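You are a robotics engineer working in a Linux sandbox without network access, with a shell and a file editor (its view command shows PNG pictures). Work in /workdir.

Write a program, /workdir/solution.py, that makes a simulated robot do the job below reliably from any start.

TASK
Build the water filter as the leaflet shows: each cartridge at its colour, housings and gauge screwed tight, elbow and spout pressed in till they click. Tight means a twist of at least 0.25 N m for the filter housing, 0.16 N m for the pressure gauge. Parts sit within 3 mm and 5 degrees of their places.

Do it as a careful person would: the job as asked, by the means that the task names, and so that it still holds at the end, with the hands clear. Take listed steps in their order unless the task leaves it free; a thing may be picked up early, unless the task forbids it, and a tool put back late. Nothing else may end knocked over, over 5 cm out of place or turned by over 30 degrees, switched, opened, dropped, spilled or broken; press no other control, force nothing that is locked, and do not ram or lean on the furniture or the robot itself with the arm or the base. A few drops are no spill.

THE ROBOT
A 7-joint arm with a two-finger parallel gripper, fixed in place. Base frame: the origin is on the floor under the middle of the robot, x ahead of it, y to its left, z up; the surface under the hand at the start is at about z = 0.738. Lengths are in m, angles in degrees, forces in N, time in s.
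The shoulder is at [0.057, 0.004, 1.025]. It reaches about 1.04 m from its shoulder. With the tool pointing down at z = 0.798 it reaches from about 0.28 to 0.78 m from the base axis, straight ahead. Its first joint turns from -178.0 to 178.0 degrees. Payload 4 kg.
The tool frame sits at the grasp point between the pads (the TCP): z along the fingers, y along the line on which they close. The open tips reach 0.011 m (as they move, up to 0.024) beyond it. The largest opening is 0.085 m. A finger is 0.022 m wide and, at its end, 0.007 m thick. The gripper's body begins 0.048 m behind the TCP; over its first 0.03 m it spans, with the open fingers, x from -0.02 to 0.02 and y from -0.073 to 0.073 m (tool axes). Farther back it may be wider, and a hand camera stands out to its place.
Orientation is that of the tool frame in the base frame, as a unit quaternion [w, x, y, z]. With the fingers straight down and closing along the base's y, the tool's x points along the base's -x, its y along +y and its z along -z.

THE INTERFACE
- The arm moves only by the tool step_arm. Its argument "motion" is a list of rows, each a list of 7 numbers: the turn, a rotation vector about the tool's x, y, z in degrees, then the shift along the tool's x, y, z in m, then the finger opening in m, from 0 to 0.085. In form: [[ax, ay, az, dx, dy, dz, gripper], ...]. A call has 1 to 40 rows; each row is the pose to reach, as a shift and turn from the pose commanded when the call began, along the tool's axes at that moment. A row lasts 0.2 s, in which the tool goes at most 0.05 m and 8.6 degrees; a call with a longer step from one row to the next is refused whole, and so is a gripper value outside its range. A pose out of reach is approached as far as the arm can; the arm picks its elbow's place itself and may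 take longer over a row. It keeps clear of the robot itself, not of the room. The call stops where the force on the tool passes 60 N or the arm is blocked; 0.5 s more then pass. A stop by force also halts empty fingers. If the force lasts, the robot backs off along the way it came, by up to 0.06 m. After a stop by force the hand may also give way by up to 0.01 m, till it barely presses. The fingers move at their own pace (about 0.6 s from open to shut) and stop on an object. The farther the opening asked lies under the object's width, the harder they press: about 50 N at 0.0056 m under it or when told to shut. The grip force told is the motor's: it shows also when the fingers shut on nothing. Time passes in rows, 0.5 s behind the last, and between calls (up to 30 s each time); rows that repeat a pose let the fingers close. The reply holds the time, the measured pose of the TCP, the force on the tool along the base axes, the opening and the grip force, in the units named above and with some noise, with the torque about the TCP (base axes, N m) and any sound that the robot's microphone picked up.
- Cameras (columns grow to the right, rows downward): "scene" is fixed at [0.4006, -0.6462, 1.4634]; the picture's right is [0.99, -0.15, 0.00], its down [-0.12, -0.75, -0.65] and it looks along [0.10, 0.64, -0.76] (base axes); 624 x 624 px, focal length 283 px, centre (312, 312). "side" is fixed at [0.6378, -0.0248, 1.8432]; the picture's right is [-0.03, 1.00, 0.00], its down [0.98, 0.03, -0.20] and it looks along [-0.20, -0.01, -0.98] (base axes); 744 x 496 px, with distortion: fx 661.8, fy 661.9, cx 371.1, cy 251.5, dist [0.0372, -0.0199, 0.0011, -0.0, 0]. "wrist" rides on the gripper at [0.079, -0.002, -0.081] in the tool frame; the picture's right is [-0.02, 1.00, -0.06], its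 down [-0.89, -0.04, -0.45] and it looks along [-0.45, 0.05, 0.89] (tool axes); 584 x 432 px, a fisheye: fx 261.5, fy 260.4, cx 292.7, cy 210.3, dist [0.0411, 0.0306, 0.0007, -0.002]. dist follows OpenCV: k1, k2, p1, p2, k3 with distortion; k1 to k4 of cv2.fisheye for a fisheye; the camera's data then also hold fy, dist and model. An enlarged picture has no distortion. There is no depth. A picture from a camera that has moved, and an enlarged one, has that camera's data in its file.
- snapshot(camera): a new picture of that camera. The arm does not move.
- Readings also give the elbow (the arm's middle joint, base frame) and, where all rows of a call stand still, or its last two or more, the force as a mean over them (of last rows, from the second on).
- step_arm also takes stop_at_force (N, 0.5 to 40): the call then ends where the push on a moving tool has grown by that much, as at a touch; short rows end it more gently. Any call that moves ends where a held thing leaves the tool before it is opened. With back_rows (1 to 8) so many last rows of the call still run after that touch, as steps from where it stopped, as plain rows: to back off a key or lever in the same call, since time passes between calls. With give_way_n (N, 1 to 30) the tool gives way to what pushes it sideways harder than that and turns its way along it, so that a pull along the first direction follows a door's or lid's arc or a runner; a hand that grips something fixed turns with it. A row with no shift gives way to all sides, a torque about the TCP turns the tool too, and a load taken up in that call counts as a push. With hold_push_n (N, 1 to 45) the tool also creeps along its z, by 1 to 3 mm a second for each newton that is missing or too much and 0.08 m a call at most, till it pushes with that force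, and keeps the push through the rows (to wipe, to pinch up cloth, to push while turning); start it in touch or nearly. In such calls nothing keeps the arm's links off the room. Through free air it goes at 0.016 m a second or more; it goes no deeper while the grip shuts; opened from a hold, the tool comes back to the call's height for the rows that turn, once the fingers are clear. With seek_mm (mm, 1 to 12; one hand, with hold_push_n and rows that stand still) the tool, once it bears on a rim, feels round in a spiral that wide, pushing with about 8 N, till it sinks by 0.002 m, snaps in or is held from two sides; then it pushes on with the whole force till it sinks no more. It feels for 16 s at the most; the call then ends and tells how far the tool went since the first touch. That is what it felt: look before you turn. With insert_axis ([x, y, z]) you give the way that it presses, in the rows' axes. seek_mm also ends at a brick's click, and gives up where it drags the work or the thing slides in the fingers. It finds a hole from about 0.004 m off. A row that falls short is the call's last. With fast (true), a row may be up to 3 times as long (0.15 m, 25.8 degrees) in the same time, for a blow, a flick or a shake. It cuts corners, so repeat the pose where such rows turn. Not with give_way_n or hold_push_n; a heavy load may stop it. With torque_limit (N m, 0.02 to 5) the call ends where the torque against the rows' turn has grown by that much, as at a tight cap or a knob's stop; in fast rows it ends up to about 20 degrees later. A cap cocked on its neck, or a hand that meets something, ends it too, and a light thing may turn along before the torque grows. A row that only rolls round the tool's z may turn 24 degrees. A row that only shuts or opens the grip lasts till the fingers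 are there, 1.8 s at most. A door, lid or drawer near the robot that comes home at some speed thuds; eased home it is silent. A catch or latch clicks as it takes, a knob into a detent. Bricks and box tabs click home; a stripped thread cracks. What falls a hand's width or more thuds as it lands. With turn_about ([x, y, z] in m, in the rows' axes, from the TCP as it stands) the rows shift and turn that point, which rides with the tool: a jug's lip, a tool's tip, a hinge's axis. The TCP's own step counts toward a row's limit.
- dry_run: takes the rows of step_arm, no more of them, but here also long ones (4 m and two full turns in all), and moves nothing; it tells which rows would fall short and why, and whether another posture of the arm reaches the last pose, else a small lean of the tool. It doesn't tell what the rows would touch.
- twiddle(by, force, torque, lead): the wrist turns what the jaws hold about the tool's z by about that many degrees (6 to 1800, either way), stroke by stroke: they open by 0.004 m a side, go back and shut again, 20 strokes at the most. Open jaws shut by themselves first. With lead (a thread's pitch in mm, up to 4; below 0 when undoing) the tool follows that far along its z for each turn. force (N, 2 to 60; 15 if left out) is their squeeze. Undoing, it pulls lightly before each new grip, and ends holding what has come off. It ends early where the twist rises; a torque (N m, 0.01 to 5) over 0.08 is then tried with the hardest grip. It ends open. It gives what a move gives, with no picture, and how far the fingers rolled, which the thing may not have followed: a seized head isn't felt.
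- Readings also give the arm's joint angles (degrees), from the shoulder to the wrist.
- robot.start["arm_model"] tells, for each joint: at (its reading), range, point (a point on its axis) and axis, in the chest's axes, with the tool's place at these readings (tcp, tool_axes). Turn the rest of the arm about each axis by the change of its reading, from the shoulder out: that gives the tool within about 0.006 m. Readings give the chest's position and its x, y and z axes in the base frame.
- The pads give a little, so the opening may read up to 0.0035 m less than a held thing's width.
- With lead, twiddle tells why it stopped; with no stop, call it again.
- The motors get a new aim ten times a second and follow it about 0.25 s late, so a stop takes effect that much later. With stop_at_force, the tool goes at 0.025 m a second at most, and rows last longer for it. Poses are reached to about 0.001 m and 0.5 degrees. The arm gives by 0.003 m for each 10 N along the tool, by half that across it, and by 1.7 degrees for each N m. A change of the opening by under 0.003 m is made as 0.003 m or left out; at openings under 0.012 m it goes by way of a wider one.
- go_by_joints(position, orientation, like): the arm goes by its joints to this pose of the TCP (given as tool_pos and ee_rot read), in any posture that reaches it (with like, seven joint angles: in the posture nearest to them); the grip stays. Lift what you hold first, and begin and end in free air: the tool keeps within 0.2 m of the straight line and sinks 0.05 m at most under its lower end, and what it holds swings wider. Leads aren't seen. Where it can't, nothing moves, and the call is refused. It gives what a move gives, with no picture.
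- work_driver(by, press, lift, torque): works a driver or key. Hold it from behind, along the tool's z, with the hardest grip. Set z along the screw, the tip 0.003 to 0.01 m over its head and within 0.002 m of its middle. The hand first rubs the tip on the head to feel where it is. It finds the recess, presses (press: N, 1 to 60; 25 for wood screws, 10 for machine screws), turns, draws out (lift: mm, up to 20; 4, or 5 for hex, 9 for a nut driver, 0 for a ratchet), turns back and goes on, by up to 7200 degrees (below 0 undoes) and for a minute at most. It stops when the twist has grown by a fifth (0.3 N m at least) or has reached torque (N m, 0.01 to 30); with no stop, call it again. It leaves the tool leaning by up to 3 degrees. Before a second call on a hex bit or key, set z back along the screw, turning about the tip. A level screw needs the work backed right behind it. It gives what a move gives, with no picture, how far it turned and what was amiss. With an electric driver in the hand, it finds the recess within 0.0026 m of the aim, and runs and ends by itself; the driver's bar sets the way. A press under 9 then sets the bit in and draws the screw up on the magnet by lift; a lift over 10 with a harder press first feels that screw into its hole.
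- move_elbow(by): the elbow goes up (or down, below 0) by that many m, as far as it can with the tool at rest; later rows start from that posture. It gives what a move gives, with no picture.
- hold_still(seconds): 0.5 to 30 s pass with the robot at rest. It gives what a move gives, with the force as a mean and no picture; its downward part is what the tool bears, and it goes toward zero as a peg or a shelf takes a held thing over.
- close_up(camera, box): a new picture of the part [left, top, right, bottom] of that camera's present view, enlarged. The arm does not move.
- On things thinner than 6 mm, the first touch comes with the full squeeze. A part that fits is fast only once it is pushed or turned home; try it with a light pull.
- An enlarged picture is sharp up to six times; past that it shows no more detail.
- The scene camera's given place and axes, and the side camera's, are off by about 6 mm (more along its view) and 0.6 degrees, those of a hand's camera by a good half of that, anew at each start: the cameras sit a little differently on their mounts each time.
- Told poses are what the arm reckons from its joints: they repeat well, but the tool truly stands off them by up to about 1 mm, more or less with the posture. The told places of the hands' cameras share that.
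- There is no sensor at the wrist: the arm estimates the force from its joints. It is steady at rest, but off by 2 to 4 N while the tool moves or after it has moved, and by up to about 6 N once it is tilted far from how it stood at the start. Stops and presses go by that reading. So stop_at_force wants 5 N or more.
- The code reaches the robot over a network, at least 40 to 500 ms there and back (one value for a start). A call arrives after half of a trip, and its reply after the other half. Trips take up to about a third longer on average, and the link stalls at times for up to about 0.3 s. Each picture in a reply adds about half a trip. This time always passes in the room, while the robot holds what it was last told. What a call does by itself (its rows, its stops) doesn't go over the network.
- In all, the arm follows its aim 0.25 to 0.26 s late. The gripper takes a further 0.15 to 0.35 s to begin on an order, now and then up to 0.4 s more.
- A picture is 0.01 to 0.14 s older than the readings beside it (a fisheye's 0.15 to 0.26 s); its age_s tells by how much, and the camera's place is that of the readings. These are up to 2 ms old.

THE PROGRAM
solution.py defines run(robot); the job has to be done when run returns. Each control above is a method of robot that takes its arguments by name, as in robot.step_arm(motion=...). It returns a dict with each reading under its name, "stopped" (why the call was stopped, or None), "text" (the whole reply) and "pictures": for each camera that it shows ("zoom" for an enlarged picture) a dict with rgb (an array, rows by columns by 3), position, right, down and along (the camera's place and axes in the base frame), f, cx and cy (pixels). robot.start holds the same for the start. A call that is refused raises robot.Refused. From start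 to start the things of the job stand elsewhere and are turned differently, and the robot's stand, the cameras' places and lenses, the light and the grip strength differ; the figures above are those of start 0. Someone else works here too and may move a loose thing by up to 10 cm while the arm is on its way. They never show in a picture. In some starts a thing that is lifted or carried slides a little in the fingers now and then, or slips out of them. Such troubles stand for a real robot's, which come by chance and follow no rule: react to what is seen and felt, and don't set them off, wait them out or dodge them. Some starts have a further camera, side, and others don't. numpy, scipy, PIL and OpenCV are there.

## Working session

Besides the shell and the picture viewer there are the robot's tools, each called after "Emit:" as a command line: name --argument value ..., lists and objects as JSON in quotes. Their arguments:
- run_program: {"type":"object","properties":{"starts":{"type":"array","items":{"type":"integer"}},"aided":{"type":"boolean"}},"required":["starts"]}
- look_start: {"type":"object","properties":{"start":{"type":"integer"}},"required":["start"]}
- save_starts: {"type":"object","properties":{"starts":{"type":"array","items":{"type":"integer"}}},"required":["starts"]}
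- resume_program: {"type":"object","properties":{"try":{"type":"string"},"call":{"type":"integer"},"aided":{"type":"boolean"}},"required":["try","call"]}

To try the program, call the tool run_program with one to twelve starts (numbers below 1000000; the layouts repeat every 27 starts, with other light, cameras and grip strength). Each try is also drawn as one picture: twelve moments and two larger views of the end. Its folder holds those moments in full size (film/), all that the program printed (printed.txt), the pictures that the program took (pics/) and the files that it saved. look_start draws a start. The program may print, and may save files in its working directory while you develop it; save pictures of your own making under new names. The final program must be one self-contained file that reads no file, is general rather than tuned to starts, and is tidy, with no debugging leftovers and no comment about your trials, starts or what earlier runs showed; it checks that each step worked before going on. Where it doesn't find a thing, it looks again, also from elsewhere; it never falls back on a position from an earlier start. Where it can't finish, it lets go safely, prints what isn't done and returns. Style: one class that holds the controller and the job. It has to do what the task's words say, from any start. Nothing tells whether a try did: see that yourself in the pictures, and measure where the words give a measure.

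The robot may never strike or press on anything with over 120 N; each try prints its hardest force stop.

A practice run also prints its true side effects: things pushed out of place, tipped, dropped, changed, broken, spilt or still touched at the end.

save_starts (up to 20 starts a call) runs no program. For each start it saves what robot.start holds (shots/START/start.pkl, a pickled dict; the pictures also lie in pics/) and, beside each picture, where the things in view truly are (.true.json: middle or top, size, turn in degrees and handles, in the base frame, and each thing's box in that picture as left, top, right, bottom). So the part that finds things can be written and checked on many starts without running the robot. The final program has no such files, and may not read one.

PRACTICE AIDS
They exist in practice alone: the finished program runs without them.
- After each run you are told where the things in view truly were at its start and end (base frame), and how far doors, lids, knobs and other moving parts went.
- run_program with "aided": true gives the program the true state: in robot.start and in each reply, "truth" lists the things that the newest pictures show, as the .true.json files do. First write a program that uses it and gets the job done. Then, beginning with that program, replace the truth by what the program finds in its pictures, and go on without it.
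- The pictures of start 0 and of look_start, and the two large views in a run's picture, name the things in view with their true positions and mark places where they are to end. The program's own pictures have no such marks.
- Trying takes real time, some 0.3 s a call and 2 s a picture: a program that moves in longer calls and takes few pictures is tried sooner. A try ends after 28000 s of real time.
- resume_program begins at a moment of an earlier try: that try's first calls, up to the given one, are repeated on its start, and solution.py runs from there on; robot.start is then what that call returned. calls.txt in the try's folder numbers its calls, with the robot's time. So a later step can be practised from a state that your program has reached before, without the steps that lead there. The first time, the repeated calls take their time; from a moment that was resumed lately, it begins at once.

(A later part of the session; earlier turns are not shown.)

```bash
cd /workdir && head -c 28000 src/d_job.py
```

```text
# ---------------------------------------------------------------------------------------------- the job

# Heights of a part's foot over the table, in nominal mm: where it first comes to rest in its seat, and when home.
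SEATED = {"ring": (34, 34), "cartridge": (34, 34), "housing": (49.7, 37.2), "gauge": (44.3, 39.7),
          "elbow": (37.6, 35.5), "spout": (35.1, 33.1)}
HUNG_RING = [(39, 10), (45, 10), (46, 24)]  # heights and tilts of a ring that has caught on its boss
STEMS = {"gauge": 13, "elbow": 15.5, "spout": 18}
TWIST = {"housing": (0.45, 0.7), "gauge": (0.26, 0.42)}  # N m: the least that is accepted, and what is aimed for
STAND_OFF = 0.045
SEEN = 0.42


class FilterBuilder:
    """Controls the arm and builds the filter. A step that goes wrong raises RuntimeError and is begun anew."""

    def __init__(self, robot):
        self.robot = robot
        self.reading = robot.start
        self.aim = self.tool
        self.opening = 0.085
        self.sounds = ""
        self.mount = np.eye(4)
        self.lens = make_view(robot.start["pictures"]["wrist"], self.tool, self.gap, self.mount)
        self.camera = inverse(self.tool) @ self.lens.pose
        self.table = 0.738
        self.base = None
        self.things = []
        self.held = None
        self.mirages = []
        self.table_area = None
        self.seats = [Record(kind=kind, at=at, part=None, colour=None) for kind in PARTS
                      for at in ([PORTS[kind]] if kind in PORTS else sorted(BOSSES, key=lambda at: abs(at[0])))]

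    # ------------------------------------------------------------------ the arm

    @property
    def tool(self):
        pose = shift(self.reading["tool_pos"])
        pose[:3, :3] = Rotation.from_quat(np.roll(self.reading["ee_rot"], -1)).as_matrix()
        return pose

    @property
    def joints(self):
        return np.array(self.reading["joint angles"])

    @property
    def gap(self):
        return self.reading["finger_gap"]

    def step(self, rows, **options):
        """Runs rows of turn and shift at the present opening; tells whether they were stopped."""
        reply = self.robot.step_arm(motion=[[*map(float, row), float(self.opening)] for row in rows], **options)
        self.note(reply, self.aim @ shift(rows[-1][3:]) @ turn(rows[-1][:3], 1))
        return reply["stopped"] is not None

    def note(self, reply, aim):
        """Takes in a reply, and keeps track of the commanded pose from which the next rows count."""
        self.reading = reply
        self.aim = self.tool if reply["stopped"] else aim
        self.sounds += str(reply.get("heard") or "")
        if self.held and self.gap < 0.4 * self.held.width:
            kind, self.held = self.held.kind, None
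            raise RuntimeError(f"the {kind} slipped out of the fingers")

    def pause(self):
        self.note(self.robot.hold_still(seconds=0.5), self.aim)

    def set_fingers(self, opening):
        self.opening = min(opening, 0.085)
        self.step([np.zeros(6)])

    def way_to(self, target):
        step = inverse(self.aim) @ target
        return np.r_[rotation_vector(step), step[:3, 3]]

    def short_of(self, target):
        """How far the tool has yet to go along its axis to a pose."""
        return (inverse(self.tool) @ target)[2, 3]

    def move(self, target, pace=0.02, **options):
        """Goes straight to a pose."""
        way = self.way_to(target)
        count = int(max(norm(way[:3]) / 8, norm(way[3:]) / pace)) + 1
        if self.step(np.linspace(0, way, count + 1)[1:], **options):
            raise RuntimeError(f"a move was stopped: {self.reading['stopped']}")
        lag = self.way_to(self.tool)
        if norm(self.reading["force"]) < 7 and (norm(lag[:3]) > 0.9 or norm(lag[3:]) > 1.4 * MM):
            self.aim = self.tool

    def align(self, target):
        """Goes straight to a pose and corrects what is left over."""
        for _ in range(3):
            way = self.way_to(target)
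            if norm(way[:3]) > 0.2 or norm(way[3:]) > 0.2 * MM:
                self.move(target)

    def feel(self, target):
        """Goes straight to a pose, the last bit slowly; tells whether a touch stopped it."""
        way = self.way_to(target)
        length = norm(way[3:])
        left = np.r_[np.arange(0, 6 * MM, MM), np.arange(6 * MM, 0.17, 5 * MM)]
        return self.step(np.outer(1 - left[left < length][::-1] / length, way), stop_at_force=8)

    def swing(self, joints, retries=2):
        """Goes to a posture by the joints, in halves where that is refused."""
        pose = tool_pose(joints)
        orientation = np.roll(Rotation.from_matrix(pose[:3, :3]).as_quat(), 1).tolist()
        try:
            self.note(self.robot.go_by_joints(position=pose[:3, 3].tolist(), orientation=orientation, like=joints.tolist()), pose)
        except self.robot.Refused as refusal:
            if not retries:
                raise RuntimeError(f"a move was refused: {refusal}") from refusal
            self.swing((self.joints + joints) / 2, retries - 1)
            self.swing(joints, retries - 1)
        if self.reading["stopped"]:
            raise RuntimeError(f"a move was stopped: {self.reading['stopped']}")
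        self.aim = pose

    def obstacles(self, but=None):
        """All known things, leaving out one and, with a ring, the rest that it lies on."""
        support = "rest" if but and but.kind == "ring" else None
        return [thing for thing in (self.base, *self.things) if thing and thing is not but and thing.kind != support]

    def hand(self, gap):
        return hand_spheres(gap, self.camera[:3, 3])

    def loaded_hand(self):
        load = [np.pad(apply(self.held.pose, self.held.shape.skin), ((0, 0), (0, 1)))] if self.held else []
        return np.vstack([self.hand(self.gap), *load])

    def travel(self, goal):
        """Goes to a posture over the lowest path that keeps hand and load clear of everything."""
        spheres, start = self.loaded_hand(), self.joints
        ends = [tool_pose(start), tool_pose(goal)]
        end_room = clearances(spheres, ends, self.obstacles(), self.table).min(0) - 2 * MM

        @lru_cache(maxsize=None)
        def is_clear(first, last):
            count = int(max(abs(np.subtract(last, first)) * (3, 3, 2, 2, 1.5, 1.5, 0.5)) / 4) + 2
            poses = [tool_pose(joints) for joints in np.linspace(first, last, count)]
            needed = [min(0.025, *(room + 0.1 * norm(pose[:3, 3] - end[:3, 3]) for room, end in zip(end_room, ends)))
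                      for pose in poses]
            return np.all(clearances(spheres, poses, self.obstacles(), self.table).min(0) >= needed)

        for lift, drop in sorted(product((0, 0.05, 0.1, 0.16, 0.23, 0.32), repeat=2), key=sum):
            path = [tuple(joints) for joints in (start, raised(start, lift), raised(goal, drop), goal)]
            legs = [leg for leg in zip(path, path[1:]) if leg[0] != leg[1]]
            if all(is_clear(*leg) for leg in legs):
                for leg in legs:
                    for joints in hops(*np.array(leg)):
                        self.swing(joints)
                return
        raise RuntimeError("there is no clear path")

    # ------------------------------------------------------------------ looking

    def picture(self, points=None):
        """A view from where the hand is: all of it, or enlarged round some points."""
        self.pause()
        if points is None:
            reply = self.robot.snapshot(camera="wrist")
        else:
            lens = changed(self.lens, pose=self.tool @ self.camera @ self.mount)
            size, scale = np.array(lens.free.shape[::-1]), pixel_size(lens, points.mean(0))
            pixels = project(lens, points).clip(0, size)
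            half = np.clip(max(np.ptp(pixels, axis=0).max() / 2 + 0.02 / scale, 0.055 / scale), 48, 190)
            centre = np.clip((pixels.min(0) + pixels.max(0)) / 2, half, size - half)
            reply = self.robot.close_up(camera="wrist", box=np.r_[centre - half, centre + half].astype(int).tolist())
        return make_view(next(iter(reply["pictures"].values())), self.tool, self.gap, self.mount)

    def viewpoint(self, target, bearing, lean, distance, roll=0):
        """The tool's pose that looks at a point past the fingers; the bearing counts from straight outward."""
        sight = turn(Z, heading(target - SHOULDER)) @ turn(turn(Z, bearing)[:3, 1], -lean) @ turn(Z, 180 + roll) @ HAND_DOWN
        return shift(target) @ sight @ shift(-distance * Z) @ turn(Y, 10) @ shift(-self.camera[:3, 3])

    def look_round(self, thing, count=2):
        """Enlarged views of a thing from clearly different sides, where least hides it."""
        target, others, views = middle_of(thing), self.obstacles(but=thing), []
        points = apply(thing.pose, thing.shape.skin)
        options = []
        for bearing, lean, distance in product(range(0, 360, 45), (18, 35, 48), (0.26, 0.36)):
            tool = self.viewpoint(target, bearing, lean, distance)
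            joints, cost = easiest_posture([tool])
            if cost < np.inf and clearances(self.loaded_hand(), [tool], [thing, *others], self.table).min() >= ROOMY:
                eye = apply(tool, self.camera[:3, 3])
                cost += 4 * np.mean(is_hidden(points[::7], eye, others)) + 5 * distance + lean / 60
                options.append((cost, joints, eye))
        for _ in range(count):
            if options:
                _, joints, eye = min(options, key=lambda option: option[0] + abs(option[1] - self.joints).max() / 150)
                self.travel(joints)
                views.append(self.picture(points))
                options = [option for option in options if angle(option[2] - target, eye - target) > 32]
        if not views:
            raise RuntimeError(f"there is no place to look at the {thing.kind} from")
        return views

    def sweep(self, radius, lean, bearings):
        """Wide views from high over the table, along an arc round the shoulder."""
        views = []
        for bearing in bearings:
            tool = (shift((*SHOULDER[:2], self.table + 0.45)) @ turn(Z, bearing) @ shift(radius * X) @ turn(Y, -lean)
                    @ turn(X, 180) @ shift(-self.camera[:3, 3]))
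            joints, cost = easiest_posture([tool])
            if cost < np.inf:
                self.travel(joints)
                views.append(self.picture())
        return views

    def find_base(self, offset):
        """Finds the base, looking from further places if need be; gives the views."""
        views = []
        for radius, bearings in ((0.55, (40, 5, -30)), (0.66, (-20, 20, 60)), (0.47, (60, 20, -20))):
            views += self.sweep(radius, 15, np.add(bearings, offset))
            chart = make_map(views, (0.1, -0.6), (1.0, 0.8), 0.006)
            models = [self.base] if self.base else [make_thing("base", shift(self.table * Z), scale)
                                                    for scale in (0.92, 0.95, 0.98, 1.01, 1.04, 1.07)]
            fits = [fit(views, guess, (10, 10, 8, 0.3, 0.3, 5), (12, 8, 6, 4, 3, 2), calibrate=not self.base)
                    for model in models for guess in propose(chart, model, 2)]
            best = max(fits, key=lambda base: base.score, default=None)
            if best and best.score > 0.5:
                self.base = best
                return views
        raise RuntimeError("the base isn't in sight")

    def calibrate(self, views):
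        """Measures the kit's scale, the table's height and the camera's seat on the empty base."""
        self.base = fit(views, self.base, (10, 10, 10, 0.1, 0.1, 3), (12, 8, 6, 4, 2, 1.5, 1), calibrate=True)
        self.table = self.base.pose[2, 3]
        self.mount = self.mount @ self.base.mount
        for view in views:
            view.pose = view.pose @ self.base.mount

    def study_base(self, wide_views):
        """Calibrates on close views of the base and reads the colour of each cartridge's place."""
        views = []
        for stand in ((0, 28, 0.42, 0), (70, 30, 0.3, -20), (0, 5, 0.28, -100), (0, 12, 0.36, 150), (-70, 30, 0.3, 30)):
            tool = self.viewpoint(middle_of(self.base), *stand)
            joints, cost = easiest_posture([tool])
            if cost < np.inf and clearances(self.hand(self.gap), [tool], self.obstacles(), self.table).min() >= ROOMY:
                self.travel(joints)
                views.append(self.picture(apply(self.base.pose, self.base.shape.cloud)))
        self.calibrate(views + wide_views)
        for seat in self.open_seats("cartridge"):
            label = box((-10, 0, 10), (-2, 2), (0,)) + LABELS[BOSSES.index(seat.at)]
            seat.colour = colour_at(views, apply(self.base.pose, label * MM * self.base.scale))

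    def survey(self, attempt):
        """Looks over the whole table, from other places at each attempt, and finds all that is on it."""
        self.set_fingers(0.085)
        offset = (0, 8, -8, 4, -4)[attempt % 5]
        views = self.find_base(offset)
        bearing = heading(middle_of(self.base) - SHOULDER) + offset
        views += self.sweep(0.70, 22, bearing + np.array([-45, -25, -5, 15, 35]))
        views += self.sweep(0.45, 12, bearing + np.array([40, 10, -20, -50]))
        if self.table_area is None:
            self.calibrate(views)
            self.take_stock(views, ("leaflet",))
            self.study_base(views)
        self.take_stock(views, ("leaflet", "block", "housing", "cartridge", "ring", "elbow", "spout", "gauge"))
        if self.table_area is None:
            corners = np.vstack([apply(thing.pose, thing.shape.cloud) for thing in self.obstacles()])
            self.table_area = cv2.convexHull(corners[:, :2].astype(np.float32))

    def take_stock(self, views, kinds):
        """Finds, of each kind, as many things as aren't mounted yet."""
        charts = {cell: make_map(views, (0.05, -0.7), (1.15, 0.95), cell) for cell in (0.003, 0.006)}
        self.things = self.things_of("rest")
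        for kind in kinds:
            count = len(self.open_seats(kind)) if kind in PARTS else 1
            if count:
                chart = charts[0.006 if kind == "leaflet" else 0.003]
                guesses = self.guesses(kind, chart, 8, self.obstacles())
                for guess, (mirage_kind, place) in product(guesses, self.mirages):
                    guess.hint *= 0.5 if mirage_kind == kind and norm(middle_of(guess) - place) < 0.02 else 1
                self.things += settle(views, guesses, self.obstacles())[:count]
            if kind == "ring":
                self.note_rest()
        for cartridge in self.things_of("cartridge"):
            cartridge.colour = colour_of(best_views(views, cartridge, 3), cartridge)

    def note_rest(self):
        """The seal rest lies under the row of rings."""
        spots = np.array([middle_of(ring) for ring in self.things_of("ring") if ring.pose[2, 3] > self.table + 0.01])
        if len(spots) == PARTS["ring"] and not self.things_of("rest"):
            along = np.linalg.svd(spots - spots.mean(0))[2][0]
            pose = shift((*spots.mean(0)[:2], self.table)) @ turn(Z, heading(along))
            self.things.append(make_thing("rest", pose, self.base.scale))

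    def things_of(self, kind):
        return [thing for thing in self.things if thing.kind == kind]

    def open_seats(self, kind):
        return [seat for seat in self.seats if seat.kind == kind and seat.part is None]

    def spot_on(self, holder, at, height):
        """The upright pose at nominal coordinates on the base or the block."""
        return holder.pose @ shift(np.array([*at, height]) * MM * holder.scale)

    def guesses(self, kind, chart, count, others):
        """Where a thing of this kind may be: on the table, on top of something, or in a hole or its seat."""
        scale = self.base.scale
        found = [guess for attitude in attitudes(kind)
                 for guess in propose(chart, resting(kind, attitude, self.table, scale), count, others)]
        if kind == "ring":
            found += propose(chart, resting(kind, np.eye(4), self.table + REST_TOP * MM, scale), count)
        holes = [self.spot_on(block, at, BLOCK_TOP - STEMS[kind])
                 for block in self.things_of("block") for at in BLOCK_HOLES if kind in STEMS]
        if kind == next(seat.kind for seat in self.seats if seat.part is None):
            holes += [self.spot_on(self.base, seat.at, z) for seat in self.open_seats(kind) for z in set(SEATED[kind])]
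            holes += [self.spot_on(self.base, seat.at, z) @ turn(axis, tilt) for seat in self.open_seats("ring")
                      for z, tilt in HUNG_RING for axis in CIRCLE[::6]]
            for holder, attitude in product([self.base, *self.things_of("block")], attitudes(kind)):
                top = self.table + (PLATE_TOP if holder is self.base else BLOCK_TOP) * MM * scale
                found += [guess for guess in propose(chart, resting(kind, attitude, top, scale), 2 * count, others)
                          if distance_to(holder, (*middle_of(guess)[:2], top - 0.01)) < 0.01]
        low, high = chart.low, chart.low + chart.size * chart.cell
        tilt = {"ring": 8, "spout": 3}.get(kind, 1.5)
        return found + [changed(make_thing(kind, hole @ turn(Z, yaw) @ turn(X, 3 * (kind == "spout")), scale),
                                slack=(3, 3, 2, tilt, tilt, 10))
                        for hole in holes if np.all((low < hole[:2, 3]) & (hole[:2, 3] < high))
                        for yaw in range(0, 360, 360 if kind in ROUND else 15)]

    def examine(self, part):
        """Measures a part anew from two sides."""
        views, others, middle = self.look_round(part), self.obstacles(but=part), middle_of(part)
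        guesses = self.guesses(part.kind, make_map(views, middle - 0.11, middle + 0.11, 0.002), 3, others)
        found = settle(views, [guess for guess in [part, *guesses] if norm(middle_of(guess) - middle) < 0.035], others)
        if not found or found[0].score < SEEN:
            self.mirages.append((part.kind, middle))
            raise RuntimeError(f"the {part.kind} isn't where it was seen")
        part.pose, part.score, part.colour = found[0].pose, found[0].score, colour_of(views, found[0])

    def refit(self, views, thing, slack, reaches=(5, 3, 2, 1.5)):
        """Corrects a thing's pose by the views, if they show it near there."""
        others = self.obstacles(but=thing) + ([self.load()] if self.held else [])
        fitted = fit(views, thing, slack, reaches, others)
        if fitted.score > SEEN:
            thing.pose = fitted.pose
        return fitted.score > SEEN

    def glance(self, part, slack):
        """Checks and corrects a part's pose by one view from where the hand is."""
        return self.refit([self.picture(apply(part.pose, part.shape.skin))], part, slack)

    def load(self):
        """The held part, posed in the room."""
        return changed(self.held, pose=self.tool @ self.held.pose)

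    def measure_load(self):
        """Sees how the held part sits between the fingers, where it may have slid or swivelled."""
        load, pads = self.load(), self.tool @ shift((tip_reach(self.gap) - 0.009) * Z)
        views = [self.picture(apply(load.pose, load.shape.skin))]
        best = fit(views, load, (0.8, 0.5, 0.7, 0.6, 2, 2), (4, 3, 2, 1.5, 1), self.obstacles(), pads)
        if best.score < 0.75:
            guesses = [changed(load, pose=pads @ shift(5 * MM * slide) @ turn(Y, swivel) @ inverse(pads) @ load.pose)
                       for slide, swivel in product((0 * Z, Z, X, -X), (0, -6, 6, -15, 15, -30, 30))]
            slid = max((fit(views, guess, (4, 0.5, 4, 1, 8, 5), (7, 5, 3, 2, 1.5, 1), self.obstacles(), pads)
                        for guess in guesses), key=lambda thing: thing.score)
            best = slid if slid.score > best.score + 0.12 else best
        if best.score > 0.3:
            self.held.pose = inverse(self.tool) @ best.pose

    # ------------------------------------------------------------------ choosing grips and places

    def free_spots(self):
        """A few places on the table with much room round them."""
        spots = np.array([(x, y, self.table + 0.015) for x in np.arange(0.2, 0.8, 0.02) for y in np.arange(-0.6, 0.8, 0.02)
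                          if cv2.pointPolygonTest(self.table_area, (x, y), True) > 0.04])
        room = np.min([distance_to(thing, spots) for thing in self.obstacles()], axis=0)
        merit = np.minimum(room, 0.13) - 0.3 * abs(norm((spots - SHOULDER)[:, :2]) - 0.58)
        chosen = []
        for index in np.argsort(-merit):
            if all(norm(spots[index] - other) > 0.12 for other, _ in chosen) and len(chosen) < 3:
                chosen.append((spots[index], room[index]))
        return chosen

    def seat_berth(self, seat):
        """A berth says where a part is put down, how high a rim stands there, and from how high it is lowered."""
        rim = self.spot_on(self.base, seat.at, PORT_TOP)[2, 3]
        above = SEATED["cartridge"][0] + 115 if seat.kind == "housing" else PORT_TOP + 28
        return Record(pose=self.spot_on(self.base, seat.at, SEATED[seat.kind][0]), rim=rim, cost=0, seat=seat,
                      hover=self.spot_on(self.base, seat.at, above)[2, 3])

    def side_berths(self, part):
        """Places where a part can wait for a better grip."""
        berths = []
        for block, at in product(self.things_of("block"), BLOCK_HOLES if part.kind in STEMS else ()):
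            mouth = self.spot_on(block, at, BLOCK_TOP)[:3, 3]
            if all(distance_to(other, mouth + 0.015 * Z) > 0.03 for other in self.obstacles(but=block)):
                berths.append(Record(pose=self.spot_on(block, at, BLOCK_TOP - STEMS[part.kind]), rim=mouth[2],
                                     hover=mouth[2] + 0.028, cost=5, seat=None))
        for (spot, room), attitude in product(self.free_spots(), attitudes(part.kind)):
            upright = attitude[2, 2] > 0.9
            if room > part.shape.radius + 0.005 and attitude[2, 2] > -0.9 and not (upright and part.kind in STEMS):
                for yaw in (0,) if upright else range(-90, 91, 30):
                    inward = turn(Z, heading(SHOULDER - spot) + yaw - heading(attitude[:, 2]))
                    lying = resting(part.kind, inward @ attitude, self.table, part.scale)
                    pose = shift((spot - middle_of(lying)) * (1, 1, 0)) @ lying.pose
                    berths.append(Record(pose=pose, rim=self.table, hover=pose[2, 3] + 0.03, seat=None,
                                         cost=8 - 3 * attitude[2, 2] + abs(yaw) / 90))
        return berths

    def tool_at(self, berth, local, width, bearing):
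        """The tool's poses over a berth and in it, where the part sinks until it or the fingers come to rest."""
        tool = berth.pose @ turn(Z, bearing - heading(local[:, 1])) @ local
        short = max(0, berth.rim + 1.2 * MM - apply(tool, pad_points(width))[:, 2].min())
        return shift((berth.hover - berth.pose[2, 3]) * Z) @ tool, shift(short * Z) @ tool

    def plan_put(self, part, local, width, berths, limit=np.inf):
        """The cheapest way, under a limit, to put down a part on which the tool has the pose `local`."""
        best, spheres = Record(cost=limit), self.hand(width + 0.01)
        for berth, bearing in product(berths, range(0, 360, 15)):
            spin = abs(wrap(bearing - heading(local[:, 1]))) * (part.kind not in ROUND)
            if part.kind not in ROUND and berth.pose[2, 2] < 0.9:
                bearing, spin = bearing + heading(local[:, 1]), 360 * bearing
            if berth.cost >= best.cost or spin > (90 if part.kind == "spout" else 180):
                continue
            over, tool = self.tool_at(berth, local, width, bearing)
            poses = [over, (over + tool) / 2, tool, tool @ shift(-STAND_OFF * Z)]
            cost = berth.cost + slant(tool) + spin / 150
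            if tool[2, 2] < 0.1 and abs(tool[2, 1]) < 0.2 and cost < best.cost:
                joints, effort = easiest_posture(poses)
                if cost + effort < best.cost:
                    cost += effort + crowding(spheres, poses, self.obstacles(but=part), self.table)
                    best = Record(cost=cost, berth=berth, bearing=bearing, joints=joints) if cost < best.cost else best
        return best

    def plan_take(self, part, grip):
        """Adds to a grip the tool's pose, the opening, the posture to come from and the cost."""
        grip.tool = part.pose @ grip.local
        way_in = [grip.tool @ shift(-back * Z) for back in (STAND_OFF, 0.025, 0.012, 0)]
        grip.joints, effort = easiest_posture([way_in[0], grip.tool, shift(0.03 * Z) @ grip.tool])
        grip.cost += effort
        if grip.cost < np.inf:
            others = self.obstacles(but=part)
            cost, grip.opening = min((crowding(self.hand(grip.width + spare), way_in, others, self.table) + extra,
                                      grip.width + spare) for spare, extra in ((0.014, 0), (0.007, 0.7)))
            eye = apply(grip.local, self.camera[:3, 3])
            neck_hides_stem = part.kind == "spout" and angle(eye[:2], -Y[:2]) < 25
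            grip.cost += cost + slant(grip.tool) + 3 * neck_hides_stem
            own = clearances(self.hand(grip.width + 3 * MM), way_in, [part], 0).min()
            if part.kind != "ring" and own < -0.5 * MM:
                grip.cost = np.inf
        return grip

    def plan_transfer(self, part, berths):
        """The cheapest grip by which a part can be both taken and put down in one of the berths."""
        best, tried = Record(cost=np.inf), set()
        for grip in sorted((self.plan_take(part, grip) for grip in grips_on(part, self.table)), key=lambda g: g.cost):
            family = grip.family if part.kind in ROUND else id(grip)
            if grip.cost < best.cost and family not in tried:
                tried.add(family)
                grip.cost += self.plan_put(part, grip.local, grip.width, berths, best.cost).cost
                best = grip if grip.cost < best.cost else best
        return best

    def plan_twist(self, part, turns):
        """The grip from above that turns a seated part farthest toward one of the given turns (degrees, upward axis)."""
        options = []
        for grip in grips_on(part, self.table):
            from_above = angle(grip.local[:3, 2], -Z) < (1 if part.kind in ROUND else 31)
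            if from_above and self.plan_take(part, grip).cost < np.inf:
                for wanted in turns:
                    angles = np.linspace(0, wanted, int(abs(wanted) / 10) + 2)
                    poses = [part.pose @ turn(Z, degrees) @ shift(-4 * MM * Z) @ grip.local for degrees in angles]
                    room = clearances(self.hand(grip.opening), poses, self.obstacles(but=part), self.table).min(0)
                    count = min(len(follow(grip.joints, poses)), np.argmin(np.r_[room, 0] > MM))
                    if count > 1:
                        reached = angles[count - 1]
                        effort = strain(follow(grip.joints, poses[:count])[-1])
                        options.append(changed(grip, turn=reached, cost=grip.cost + effort + abs(wanted - reached) / 10
                                               + 3 * (reached != wanted) + abs(wanted) / 180))
        if not options:
            raise RuntimeError(f"there is no room to turn the {part.kind}")
        return min(options, key=lambda option: option.cost)

    # ------------------------------------------------------------------ handling

    def reach_for(self, part, grip):
        """Brings the open fingers round a part, checking on the way that it is still there."""
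        self.set_fingers(max(grip.opening, 0.03))
        self.travel(grip.joints)
        before = part.pose
        if not self.glance(part, (2, 2, 0.5, 0.3, 0.3, 2)):
            raise RuntimeError(f"the {part.kind} has moved")
        if part.kind in ROUND:
            part.pose = part.pose @ turn
```

```bash
cd /workdir && tail -c +28001 src/d_job.py
```

```text
(Z, -rotation_vector(inverse(before) @ part.pose)[2])
        tool = part.pose @ grip.local
        self.opening = grip.opening
        self.move(tool @ shift(-(STAND_OFF - 5 * MM) * Z))
        self.feel(tool @ shift(2.5 * MM * (part.kind == "ring") * Z))
        if self.short_of(tool) > 2.5 * MM:
            raise RuntimeError(f"the fingers met something on their way to the {part.kind}")
        if part.kind == "ring" or self.reading["stopped"]:
            self.move(tool @ shift(min(0, -self.short_of(tool) - 0.7 * MM) * Z))

    def shut_on(self, part, grip):
        self.set_fingers(0)
        if not grip.width * 0.75 - 2 * MM < self.gap < grip.width + 4 * MM:
            raise RuntimeError(f"the fingers missed the {part.kind}")

    def take(self, part, grip):
        self.reach_for(part, grip)
        self.shut_on(part, grip)
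        self.things = [thing for thing in self.things if thing is not part]
        self.held = changed(part, pose=inverse(grip.local), width=grip.width)
        self.move(shift(0.035 * Z) @ self.tool, pace=0.008)
        self.measure_load()

    def release(self):
        """Stops pushing, opens the fingers a little and draws them back."""
        self.held = None
        if norm(self.way_to(self.tool)[3:]) > 2 * MM:
            self.move(self.tool)
        self.set_fingers(max(self.gap + 0.01, 0.014))
        self.move(self.aim @ shift(-STAND_OFF * Z), pace=0.01)

    def hover(self, berths):
        """Carries the held part over the best berth until it and the base are seen to be as planned."""
        for attempt in range(4):
            plan = self.plan_put(self.held, inverse(self.held.pose), self.held.width, berths())
            if plan.cost == np.inf:
                break
            self.travel(plan.joints)
            seat = plan.berth.seat
            if seat and not self.refit([self.picture(apply(self.base.pose, self.base.shape.cloud))], self.base,
                                       (3, 3, 0.7, 0.1, 0.1, 2), (8, 5, 3, 2, 1.5, 1)):
                self.find_base(5 * attempt)
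                continue
            self.measure_load()
            berth = self.seat_berth(seat) if seat else plan.berth
            over, tool = self.tool_at(berth, inverse(self.held.pose), self.held.width, plan.bearing)
            if norm(self.way_to(over)[:3]) < 6 and norm(self.way_to(over)[3:]) < 0.012:
                self.align(over)
                return berth, tool
        raise RuntimeError(f"the {self.held.kind} can't be put down as it is held")

    def put(self, berths):
        """Puts the held part down in the best of the berths and lets go; gives the part as it is then."""
        berth, tool = self.hover(berths)
        for offset in [0 * Z, *(radius * MM * CIRCLE[k] for radius in (1.3, 2.6) for k in range(0, 48, 8))]:
            self.feel(shift(offset - 2 * MM * Z) @ tool)
            short = self.tool[2, 3] - tool[2, 3]
            if short < 2.5 * MM or berth.rim == self.table:
                break
            self.move(shift((short + 3 * MM) * Z) @ tool)
        else:
            raise RuntimeError(f"the {self.held.kind} doesn't go in")
        self.move(shift(offset + (short + 0.4 * MM) * Z) @ tool)
        part = self.load()
        part.pose[2, 3] = berth.pose[2, 3]
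        self.things.append(part)
        self.release()
        if part.kind not in ROUND or not self.glance(part, (1.5, 1.5, 1, 1.5, 1.5, 15)):
            self.examine(part)
        return part

    def offset_from(self, seat, part):
        """How far a part is from home: sideways and upward (mm), and its lean and turn (degrees)."""
        local = inverse(self.spot_on(self.base, seat.at, SEATED[seat.kind][1])) @ part.pose
        return Record(aside=norm(local[:2, 3]) / MM, above=local[2, 3] / MM, lean=angle(local[:3, 2], Z),
                      turn=heading(local[:, 0]) * (part.kind not in ROUND))

    def sits_in(self, seat, part):
        off, (first, home) = self.offset_from(seat, part), SEATED[seat.kind]
        if first == home:
            return off.aside < 4 and off.above < 3 and off.lean < 5
        return off.aside < 8 and off.above < first - home + 6 and off.lean < 20

    def roll(self, degrees, pace, **options):
        """Rolls the tool about its axis; tells whether that was stopped."""
        count = min(40, int(abs(degrees) / pace) + 1)
        return self.step(np.linspace(0, (0, 0, degrees, 0, 0, 0), count + 1)[1:], **options)

    def tighten(self, twist):
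        """Turns on in small steps, for as long as the twist, measured at rest, is under the one asked for."""
        for _ in range(8):
            self.roll(2, 1)
            if self.reading["torque"][2] > twist:
                return

    def screw(self, part):
        """Screws a seated part down, stroke by stroke, until the twist that letting go takes away is enough."""
        grip = self.plan_twist(part, [-220])
        self.reach_for(part, grip)
        start, turned, (enough, aimed) = self.aim, 0, TWIST[part.kind]
        while turned < 2000:
            self.shut_on(part, grip)
            stopped = self.roll(-grip.turn, 8, hold_push_n=5, torque_limit=0.8 * aimed)
            if stopped:
                self.tighten(aimed)
            loaded = self.reading["torque"][2]
            rolled, height = (heading((inverse(start) @ self.tool)[:, 0]) + 10) % 360 - 10, self.tool[2, 3] - start[2, 3]
            self.set_fingers(grip.width + 0.008)
            if stopped and loaded - self.reading["torque"][2] > enough:
                self.release()
                return
            aimed = TWIST[part.kind][1] + max(0, self.reading["torque"][2])
            turned += max(rolled, 30)
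            self.roll(-rolled, 23)
            self.align(shift(height * Z) @ start)
        raise RuntimeError(f"the {part.kind} doesn't get tight")

    def orient(self, part, seat):
        """Turns a seated part the right way, checking after every larger turn, and ends holding it from above."""
        for _ in range(5):
            off = self.offset_from(seat, part).turn
            grip = self.plan_twist(part, [-off, 360 * np.sign(off) - off] if part.kind == "elbow" else [-off])
            self.reach_for(part, grip)
            self.shut_on(part, grip)
            height = self.offset_from(seat, part).above * MM
            upright = self.spot_on(self.base, seat.at, SEATED[seat.kind][1]) @ shift(height * Z)
            for degrees in np.linspace(off, off + grip.turn, int(abs(grip.turn) / 30) + 2)[1:]:
                self.move(upright @ turn(Z, degrees) @ grip.local)
            part.pose = upright @ turn(Z, off + grip.turn)
            if abs(off) < 8 and abs(off + grip.turn) < 1:
                return
            self.release()
        raise RuntimeError(f"the {part.kind} can't be turned the right way")

    def press(self, part, seat):
        """Presses a seated part straight down, ever harder, until it clicks."""
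        self.orient(part, seat)
        self.pause()
        idle = np.array(self.reading["force"])
        for _ in range(30):
            push = self.reading["force"] - idle
            if "snap" in self.sounds or norm(self.reading["force"]) > 54:
                break
            way = MM * np.r_[np.clip(0.1 * push[:2], -1, 1), -2 if push[2] < 40 else -1.2]
            if self.step([np.r_[0, 0, 0, way @ self.aim[:3, :3]]]):
                break
        self.release()
        if "snap" not in self.sounds:
            raise RuntimeError(f"the {part.kind} didn't click")

    # ------------------------------------------------------------------ the steps

    def seat_for(self, part):
        """The open seat that a part sits in, or else the next one that it belongs in."""
        seats = self.open_seats(part.kind)
        if part.kind == "cartridge":
            return min(seats, key=lambda seat: norm(seat.colour - part.colour))
        return next((seat for seat in seats if self.offset_from(seat, part).aside < 30), seats[0])

    def mount_next(self, kind):
        """Mounts the part of this kind that is easiest to get at."""
        parts = self.things_of(kind)
        if not parts:
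            raise RuntimeError(f"no {kind} is in sight")
        part = min(parts, key=lambda part: 0 if len(parts) == 1 or self.sits_in(self.seat_for(part), part)
                   else self.plan_transfer(part, [self.seat_berth(self.seat_for(part))]).cost)
        self.examine(part)
        seat = self.seat_for(part)

        def berths():
            return [self.seat_berth(seat), *self.side_berths(part)]

        for _ in range(5):
            if self.sits_in(seat, part):
                break
            grip = self.plan_transfer(part, berths())
            if grip.cost == np.inf:
                raise RuntimeError(f"the {kind} can't be gripped where it lies")
            self.take(part, grip)
            part = self.put(berths)
        else:
            raise RuntimeError(f"the {kind} doesn't stay in its seat")
        if kind in TWIST:
            self.screw(part)
        elif kind in PORTS:
            self.press(part, seat)
        self.confirm(part, seat)

    def confirm(self, part, seat):
        """Checks that a part is home, and from then on counts it as a piece of the base."""
        if part.kind not in ("ring", "cartridge"):
            part.pose = self.spot_on(self.base, seat.at, SEATED[seat.kind][1])
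            self.examine(part)
            self.refit([self.picture(apply(self.base.pose, self.base.shape.cloud))], self.base,
                       (5, 5, 0.7, 0.1, 0.1, 3), (12, 8, 5, 3, 2, 1.5, 1))
        off = self.offset_from(seat, part)
        if max(off.aside, abs(off.above)) > 3 or off.lean > 5 or abs(off.turn) > 3.5:
            raise RuntimeError(f"the {part.kind} isn't home")
        seat.part = inverse(self.base.pose) @ part.pose
        self.things = [thing for thing in self.things if thing is not part]
        size = MM * self.base.scale
        mounted = [(None, apply(seat.part, corners * size) / size)
                   for seat in self.seats if seat.part is not None for _, corners in SHAPES[seat.kind]]
        self.base.shape = make_shape(SHAPES["base"] + mounted, self.base.scale)

    def let_go(self):
        """Leaves the hand empty and clear of things; a part that it carries is first set down."""
        try:
            if self.held:
                self.move(shift(0.04 * Z) @ self.tool)
                self.put(lambda: self.side_berths(self.held))
        except (RuntimeError, self.robot.Refused) as trouble:
            print(f"While setting a part down: {trouble}")
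        if not self.held:
            self.release()

    def go_home(self):
        """Takes the hand high over the table, with the elbow up."""
        home = shift((0.42, 0, self.table + 0.41))
        if self.base:
            self.travel(easiest_posture([home @ turn(X, 180)])[0])
        else:
            self.move(shift(home[:3, 3] - self.tool[:3, 3]) @ self.tool, pace=0.04)
            self.swing(easiest_posture([home @ turn(X, 180)])[0])

    def build(self):
        setbacks, surveyed = 0, False
        self.go_home()
        for kind in PARTS:
            tries, self.sounds = 0, ""
            while self.open_seats(kind) and tries < 5:
                try:
                    if not surveyed:
                        self.survey(setbacks)
                        surveyed = True
                    self.mount_next(kind)
                    tries = 0
                except (RuntimeError, self.robot.Refused) as trouble:
                    print(f"Looking again: {trouble}")
                    setbacks, tries, surveyed = setbacks + 1, tries + 1, False
                    self.let_go()
            if self.open_seats(kind):
                break
        self.go_home()
        missing = [seat.kind for seat in self.seats if seat.part is None]
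        print(f"Not done: {', '.join(missing)}" if missing else "The filter is built.")


def run(robot):
    FilterBuilder(robot).build()
```

```bash
cd /workdir && cat dev/tail.py && cat dev/wd.py && cat ed.py ov.py
```

```text
# ---- dev logging
import pickle,time,traceback
LOG=open('log.txt','w');OV=[];FITS=[];DEV=Record(truth=[],job=None,n=0)
np.set_printoptions(precision=1,suppress=True,linewidth=200,floatmode='fixed')
def log(*a): print(f"{DEV.job.reading['time_s']:6.1f}" if DEV.job else '',*a,file=LOG,flush=True)
class Spy:
    def __init__(s,r): s._r=r;s.start=r.start;s.Refused=r.Refused
    def __getattr__(s,n):
        def f(**k):
            try: r=getattr(s._r,n)(**k)
            except s.Refused as e: log('   REFUSED',n,e,k.get('like') and np.array(k['like']));raise
            if r.get('truth') and n in('snapshot','close_up'): DEV.truth=r['truth']
            if n in('snapshot','close_up'): DEV.n+=1;DEV.raw=next(iter(r['pictures'].values()))
            elif n!='hold_still' or r.get('heard'):
                m=k.get('motion');o={a:b for a,b in k.items() if a not in('motion','position','orientation','like')}
                print(f"{r['time_s']:6.1f}     .{n[:4]}",(np.array(m[-1])*[1,1,1,1e3,1e3,1e3,1e3]) if m else np.array(r['joint angles']).astype(int),o or '','p',np.array(r['tool_pos'])*1e3,'F',np.array(r['force']),'Tz',r['torque'][2],'g',round(r['finger_gap']*1e3,1),'HEARD '+str(r['heard']) if r.get('heard') else '',('STOP '+r['stopped'][:60]) if r['stopped'] else '','SHORT' if 'out of reach' in r['text'] else '',file=LOG,flush=True)
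            return r
        return f
_mv=make_view
def make_view(p,tool,gap,mount):
    v=_mv(p,tool,gap,mount);v.raw=p;v.n=DEV.n;v.tool=tool;v.gap=gap;return v
def terr(t):
    c=[x for x in DEV.truth if t.kind in x['name']]
    if not c: return ''
    x=min(c,key=lambda x:norm(middle_of(t)-x['centre']));m=middle_of(t) if t.kind!='base' else apply(t.pose,Z*.0298*t.scale)
    return f"err {(m-x['centre'])*1e3} tilt {angle(t.pose[:3,2],Z):.1f}/{x['tilt']}"+(f" yaw {heading(t.pose[:,0]):.1f}/{x['yaw']}" if t.kind not in ROUND else '')
def overlay(view,t,others,text,crop=260):
    P=project(view,apply(t.pose,t.shape.skin)).clip(0,view.free.shape[::-1]);c=(P.min(0)+P.max(0))/2;h=max(np.ptp(P,axis=0).max()*.62,20);o=c-h;k=crop/(2*h)
    im=cv2.warpAffine(cv2.GaussianBlur(view.raw['rgb'],(0,0),max(.3,.35/k)),np.array([[k,0,-o[0]*k],[0,k,-o[1]*k]]),(crop,crop),flags=cv2.INTER_CUBIC)
    m=match_edges(view,t,.0015,others)
    if m:
        for p,off,s in zip(project(view,apply(t.pose,m.points)),m.offset,m.strength):
            cv2.circle(im,tuple(((p-o)*k*8).astype(int).tolist()),6,(0,255,0) if s*np.exp(-.5*(off/max(.6,.0005/m.size))**2)>.4 else (255,0,255),-1,cv2.LINE_AA,3)
    for w,col in((3,(0,0,0)),(1,(255,255,0))): cv2.putText(im,f'{len(OV)} {text}',(3,14),0,.45,col,w)
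    OV.append(cv2.imencode('.jpg',im)[1]);return len(OV)-1
def slim(t): return (t.kind,t.pose.copy(),t.scale)
def rec(tag,views,before,after,others):
    sc=fit(views,after,(1,1,1,1,1,1),(),others).score;d=inverse(before.pose)@after.pose
    i=[overlay(v,after,others,f'{tag} {sc:.2f}') for v in views][0]
    FITS.append(dict(i=i,tag=tag,views=[(v.n,v.pose,v.tool,v.gap) for v in views],before=slim(before),after=slim(after),others=[slim(o) for o in others],seats=[(s.kind,s.part) for s in DEV.job.seats],truth=DEV.truth))
    log(f'  #{i} {tag} {after.kind} sc {sc:.2f} moved',(middle_of(after)-middle_of(before))*1e3,rotation_vector(d),terr(after))
class Dev(FilterBuilder):
    def picture(s,*a,**k):
        s.lastview=super().picture(*a,**k);return s.lastview
    def refit(s,views,thing,*a,**k):
        b=changed(thing);ok=super().refit(views,thing,*a,**k);rec('refit' if ok else 'FAILED',views,b,thing,s.obstacles(but=thing)+([s.load()] if s.held else []));return ok
    def measure_load(s,*a,**k):
        b=s.held.pose;r=super().measure_load(*a,**k);rec('load',[s.lastview],changed(s.held,pose=s.tool@b),s.load(),[]);return r
    def look_round(s,*a,**k):
        s.lastviews=super().look_round(*a,**k);return s.lastviews
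    def examine(s,part):
        b=changed(part);s.lastviews=None;tag='NOTFOUND'
        try: super().examine(part);tag='exam'
        finally: s.lastviews and rec(tag,s.lastviews,b,part,s.obstacles(but=part))
    def calibrate(s,v):
        super().calibrate(v);log('calibrate',len(v),f'{s.base.score:.2f} s {s.base.scale:.3f}',s.mount[:3,3]*1e3,rotation_vector(s.mount)*10,terr(s.base))
    def take_stock(s,*a,**k):
        t=time.process_time();super().take_stock(*a,**k);log('stock',f'{time.process_time()-t:.0f}s',' '.join(f'{t.kind[:4]}:{t.hint:.2f}/{t.score:.2f}@{(middle_of(t)*1e3).astype(int)}t{angle(t.pose[:3,2],Z):.0f}' for t in s.things));s.dump('stock')
    def plan_transfer(s,part,berths):
        t=time.process_time();g=super().plan_transfer(part,berths);log(' plan',part.kind,len(berths),f'{g.cost:.1f}',(g.family,round(angle(g.local[:3,2],-Z))) if g.cost<np.inf else '',f'{time.process_time()-t:.1f}s');return g
    def plan_twist(s,part,turns):
        s.dump('twist');t=time.process_time();g=super().plan_twist(part,turns);log(' twist',part.kind,np.array(turns),f'{g.turn:.0f} cost {g.cost:.1f}',g.family,g.joints.astype(int),f'{time.process_time()-t:.1f}s');return g
    def dump(s,tag): FITS.append(dict(tag=tag,t=s.reading['time_s'],things=[slim(t) for t in s.obstacles()],seats=[(x.kind,x.part) for x in s.seats],camera=s.camera,table=s.table,area=s.table_area,reading={k:v for k,v in s.reading.items() if k not in('pictures','truth')}))
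    def confirm(s,part,seat):
        try: super().confirm(part,seat)
        finally: log('CONFIRM',part.kind,seat.at,{k:round(float(v),1) for k,v in vars(s.offset_from(seat,part)).items()},seat.part is not None)
    def let_go(s):
        log('SETBACK',traceback.format_exc().splitlines()[-1],'<',' '.join(l.split()[-1] for l in traceback.format_exc().splitlines() if l.startswith('  File')));s.dump('setback')
        DEV.setbacks=getattr(DEV,'setbacks',0)+1
        if DEV.setbacks>MAXSET: raise SystemError('enough')
        super().let_go()
    def mount_next(s,kind):
        if kind==STOP: raise SystemError('stop')
        log('== next',kind);s.dump('next');super().mount_next(kind)
def run(robot):
    j=DEV.job=Dev(Spy(robot))
    j.seats=[x for i,x in enumerate(j.seats) if i not in SKIP]
    try: j.build()
    except SystemError as e: print(e)
    except Exception: log(traceback.format_exc());print(traceback.format_exc()[-600:])
    finally: pickle.dump((OV,FITS),open('dev.pkl','wb'));log('end cpu',round(time.process_time()))
from dv import *
exec(compile(open('/workdir/src/d_job.py').read(),'/workdir/src/d_job.py','exec'))
def W(s):
    j=FilterBuilder.__new__(FilterBuilder);vars(j).update(pickle.load(open(f'/workdir/dev/world{s}.pkl','rb')))
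    for t in [j.base]+j.things: t.shape=make_thing(t.kind,t.pose,t.scale).shape
    return j
def why(j,p):
    print(p.kind,'at',(middle_of(p)*1e3).astype(int),'r',round(norm((middle_of(p)-SHOULDER)[:2]),2),'tilt',round(angle(p.pose[:3,2],Z)),'axis rel',round(wrap(heading(p.pose[:,2])-heading(middle_of(p)-SHOULDER))),'low',round((apply(p.pose,p.shape.cloud)[:,2].min()-j.table)*1e3,1),
      [(o.kind,int(distance_to(o,apply(p.pose,p.shape.skin)).min()*1e3)) for o in j.obstacles(but=p) if distance_to(o,apply(p.pose,p.shape.skin)).min()<.1])
    G=[j.plan_take(p,g) for g in grips_on(p,j.table)];seat=j.seat_for(p);SB=j.side_berths(p)
    for lean in sorted({g.family[0] for g in G}):
        H=[g for g in G if g.family[0]==lean];ok=[g for g in H if g.cost<np.inf]
        print('  ',lean,len(H),'reach',sum(g.joints is not None for g in H),'ok',len(ok),[(g.family[1],round(g.cost,1),round(j.plan_put(p,g.local,g.width,[j.seat_berth(seat)]).cost,1),round(j.plan_put(p,g.local,g.width,SB).cost,1)) for g in sorted(ok,key=lambda g:g.cost)[:2]],end='')
        R=[g for g in H if g.joints is not None]
        if R and not ok:
            O=j.obstacles(but=p)+[p];C=[clearances(j.hand(g.width+.007),[g.tool@shift(-b*Z) for b in (0,.012,.025,.045)],O,j.table).min(1) for g in R];c=max(C,key=min)
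            print([(n,round(x*1e3,1)) for n,x in zip(['table']+[o.kind for o in O],c) if x<.002],end='')
        print()
def plot(j,name='/tmp/a.png'):
    im=np.full((560,700,3),255,np.uint8)
    for t in sorted(j.obstacles(),key=lambda t:middle_of(t)[2]):
        for c in t.shape.corners:
            P=apply(t.pose,c);cv2.polylines(im,[cv2.convexHull(np.c_[420-P[:,1]*520,570-P[:,0]*520].astype(np.int32))],True,{'elbow':(0,0,255),'gauge':(255,0,0)}.get(t.kind,(0,0,0)))
    return im
def rundir(s): return sorted(glob.glob((f'/workdir/runs/*_start{s}' if '_' not in str(s) else f'/workdir/runs/{s}')+'/dev.pkl'))[-1][:-8]
def fits(s): return pickle.load(open(rundir(s)+'/dev.pkl','rb'))[1]
def unslim(t,seats=()):
    x=make_thing(*t)
    if x.kind=='base':
        size=MM*x.scale;x.shape=make_shape(SHAPES['base']+[(None,apply(p,c*size)/size) for k,p in seats if p is not None for _,c in SHAPES[k]],x.scale)
    return x
def state(s,tag,k=-1):
    d=[f for f in fits(s) if f['tag']==tag][k];j=W(4);T=[unslim(t,d['seats']) for t in d['things']];j.base,j.things=T[0],T[1:]
    for x,(k,p) in zip(j.seats,d['seats']): x.part=p
    j.camera,j.table,j.table_area,j.reading=d['camera'],d['table'],d['area'],d['reading'];return j
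def fitrec(s,i):
    import json
    f=[f for f in fits(s) if f.get('i')==i][0];P=sorted(glob.glob(rundir(s)+'/pics/*.png'));P=[p for p in P if '/000_' not in p];views=[]
    for n,pose,tool,gap in f['views']:
        d=json.load(open(P[n-1][:-4]+'.json'));d['rgb']=cv2.imread(P[n-1])[...,::-1].copy();v=make_view(d,tool,gap,np.eye(4));v=make_view(d,tool,gap,inverse(v.pose)@pose);v.raw=d;v.tool=tool;v.gap=gap;views.append(v)
    return Record(views=views,before=unslim(f['before'],f['seats']),after=unslim(f['after'],f['seats']),others=[unslim(o,f['seats']) for o in f['others']],truth=f['truth'])
# rep(file_letter, old, new) ; fn(file_letter, name, new_text) replaces a whole def
import glob,re
def _p(l): return glob.glob(f'/workdir/src/{l}_*.py')[0] if len(l)==1 else l
def rep(l,a,b,n=1):
    s=open(_p(l)).read();assert s.count(a)>=1 and (n==0 or s.count(a)==n),(s.count(a),a);open(_p(l),'w').write(s.replace(a,b))
def fn(l,name,text):
    s=open(_p(l)).read();m=re.search(rf'^( *)def {name}\(.*\n(?:(?:\1 +.*)?\n)*',s,re.M);old=m.group(0)
    open(_p(l),'w').write(s[:m.start()]+(text.strip('\n')+old[len(old.rstrip('\n')):] if text else '')+s[m.end():])
# ov.py RUN_GLOB [first last] -> /tmp/a.png
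import sys,glob,pickle,cv2
from mont import mont
ims=[]
for a in sys.argv[1:]:
    s,*r=a.split(':');d=sorted(glob.glob(f'/workdir/runs/*_start{s}' if '_' not in s else f'/workdir/runs/{s}'))[-1];O=pickle.load(open(d+'/dev.pkl','rb'))[0]
    if r: O=O[int(r[0]):int(r[-1])+1 or None]
    ims+=[cv2.imdecode(o,1) for o in O]
mont(ims,min(7,len(ims)),'/tmp/a.png')
```

```bash
cd /workdir && ./ev 022_start4 022_start3 022_start13; ls runs | tail -12
```

```text
#### 022_start4
 158.8 SETBACK RuntimeError: the ring slipped out of the fingers <  put hover travel swing note
 256.2 SETBACK RuntimeError: the fingers missed the ring <  take shut_on
 370.4 SETBACK RuntimeError: the ring slipped out of the fingers <  put feel step note
 370.4 end cpu 78
#### 022_start3
 302.5 SETBACK RuntimeError: a move was stopped: stopped in row 5: the held thing left the tool; the commanded pose is now the measured one <  take move
 941.9 #72 FAILED housing sc 0.10 moved [0.0 0.0 0.0] [ 0.0 -0.0 -0.0] err [-7.4 -1.9 0.6] tilt 89.9/91
 991.6 #78 load housing sc 0.47 moved [ 1.4 -0.8 -1.3] [-0.4 2.1 -0.2] err [-0.6 0.4 -0.3] tilt 2.0/1
1141.0 SETBACK RuntimeError: there is no clear path <  put hover travel
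1812.0 OVERTURN elbow 0.33 0.26 0.29 0.24 0.44 0.37 0.56 0.61 0.69 0.54
1819.0 #129 refit gauge sc 0.50 moved [0.2 0.5 0.1] [ 0.0 -0.0 -0.0] err [0.8 0.3 2.1] tilt 0.8/0
1870.0 OVERTURN gauge 0.97 0.89 1.32 1.13 1.03 0.76 0.93 0.94 0.77 0.67 0.69 0.86 1.06 1.11 1.3 0.98 1.06 1.0 0.9 0.91 0.63 0.63 0.83 0.91 1.15 1.2 1.2 1.07 1.02 0.86
1874.3 end cpu 170
#### 022_start13
 393.4 #45 load housing sc 0.28 moved [-0.1 0.1 0.3] [ 0.4 -0.2 0.3] err [2.4 1.8 0.9] tilt 90.5/91
 442.4 SETBACK RuntimeError: the housing doesn't go in <  put
 767.8 #68 load housing sc 0.45 moved [ 1.2 -1.3 -18.6] [-0.6 6.0 0.5] err [-2.1 3.1 7.4] tilt 84.1/90
 772.4 REFUSED go_by_joints it found no way there; nothing moved [ -2.0 34.6 -0.0 79.4 -82.6 14.9 6.5]
 775.4 REFUSED go_by_joints it found no way there; nothing moved [ -2.0 34.6 -0.0 79.4 -82.6 14.9 6.5]
 909.8 #78 refit gauge sc 0.53 moved [0.0 0.3 0.2] [ 0.0 -0.1 -0.0] err [-0.1 0.5 0.7] tilt 0.4/0
 921.0 SETBACK RuntimeError: the gauge slipped out of the fingers <  put hover travel swing note
1030.3 #87 refit gauge sc 0.48 moved [-1.6 0.9 0.3] [-0.0 -0.1 -0.0] err [-0.1 0.2 0.5] tilt 0.3/0
1260.0 #102 load elbow sc 0.49 moved [0.0 0.0 0.0] [ 0.0 0.0 -0.0] err [ 1.0 0.3 -0.7] tilt 0.1/0 yaw -101.6/-102.0
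1459.8 OVERTURN elbow 0.55 0.45 0.6 0.72 0.71 0.66 0.75 0.92 0.66 0.69
1511.3 OVERTURN gauge 0.62 0.63 0.79 0.95 1.14 1.26 1.06 0.97 0.93 0.85 0.8 0.55 0.59 0.76 0.91 1.06 1.17 1.08 1.02 1.0 0.86 0.82 0.61 0.54 0.6 0.83 0.98 1.17 0.99 1.08
1518.5 end cpu 159
018_start23
018_start5
019_start24
019_start4
019_start5
020_start5
021_start13
021_start24
021_start9
022_start13
022_start3
022_start4
```

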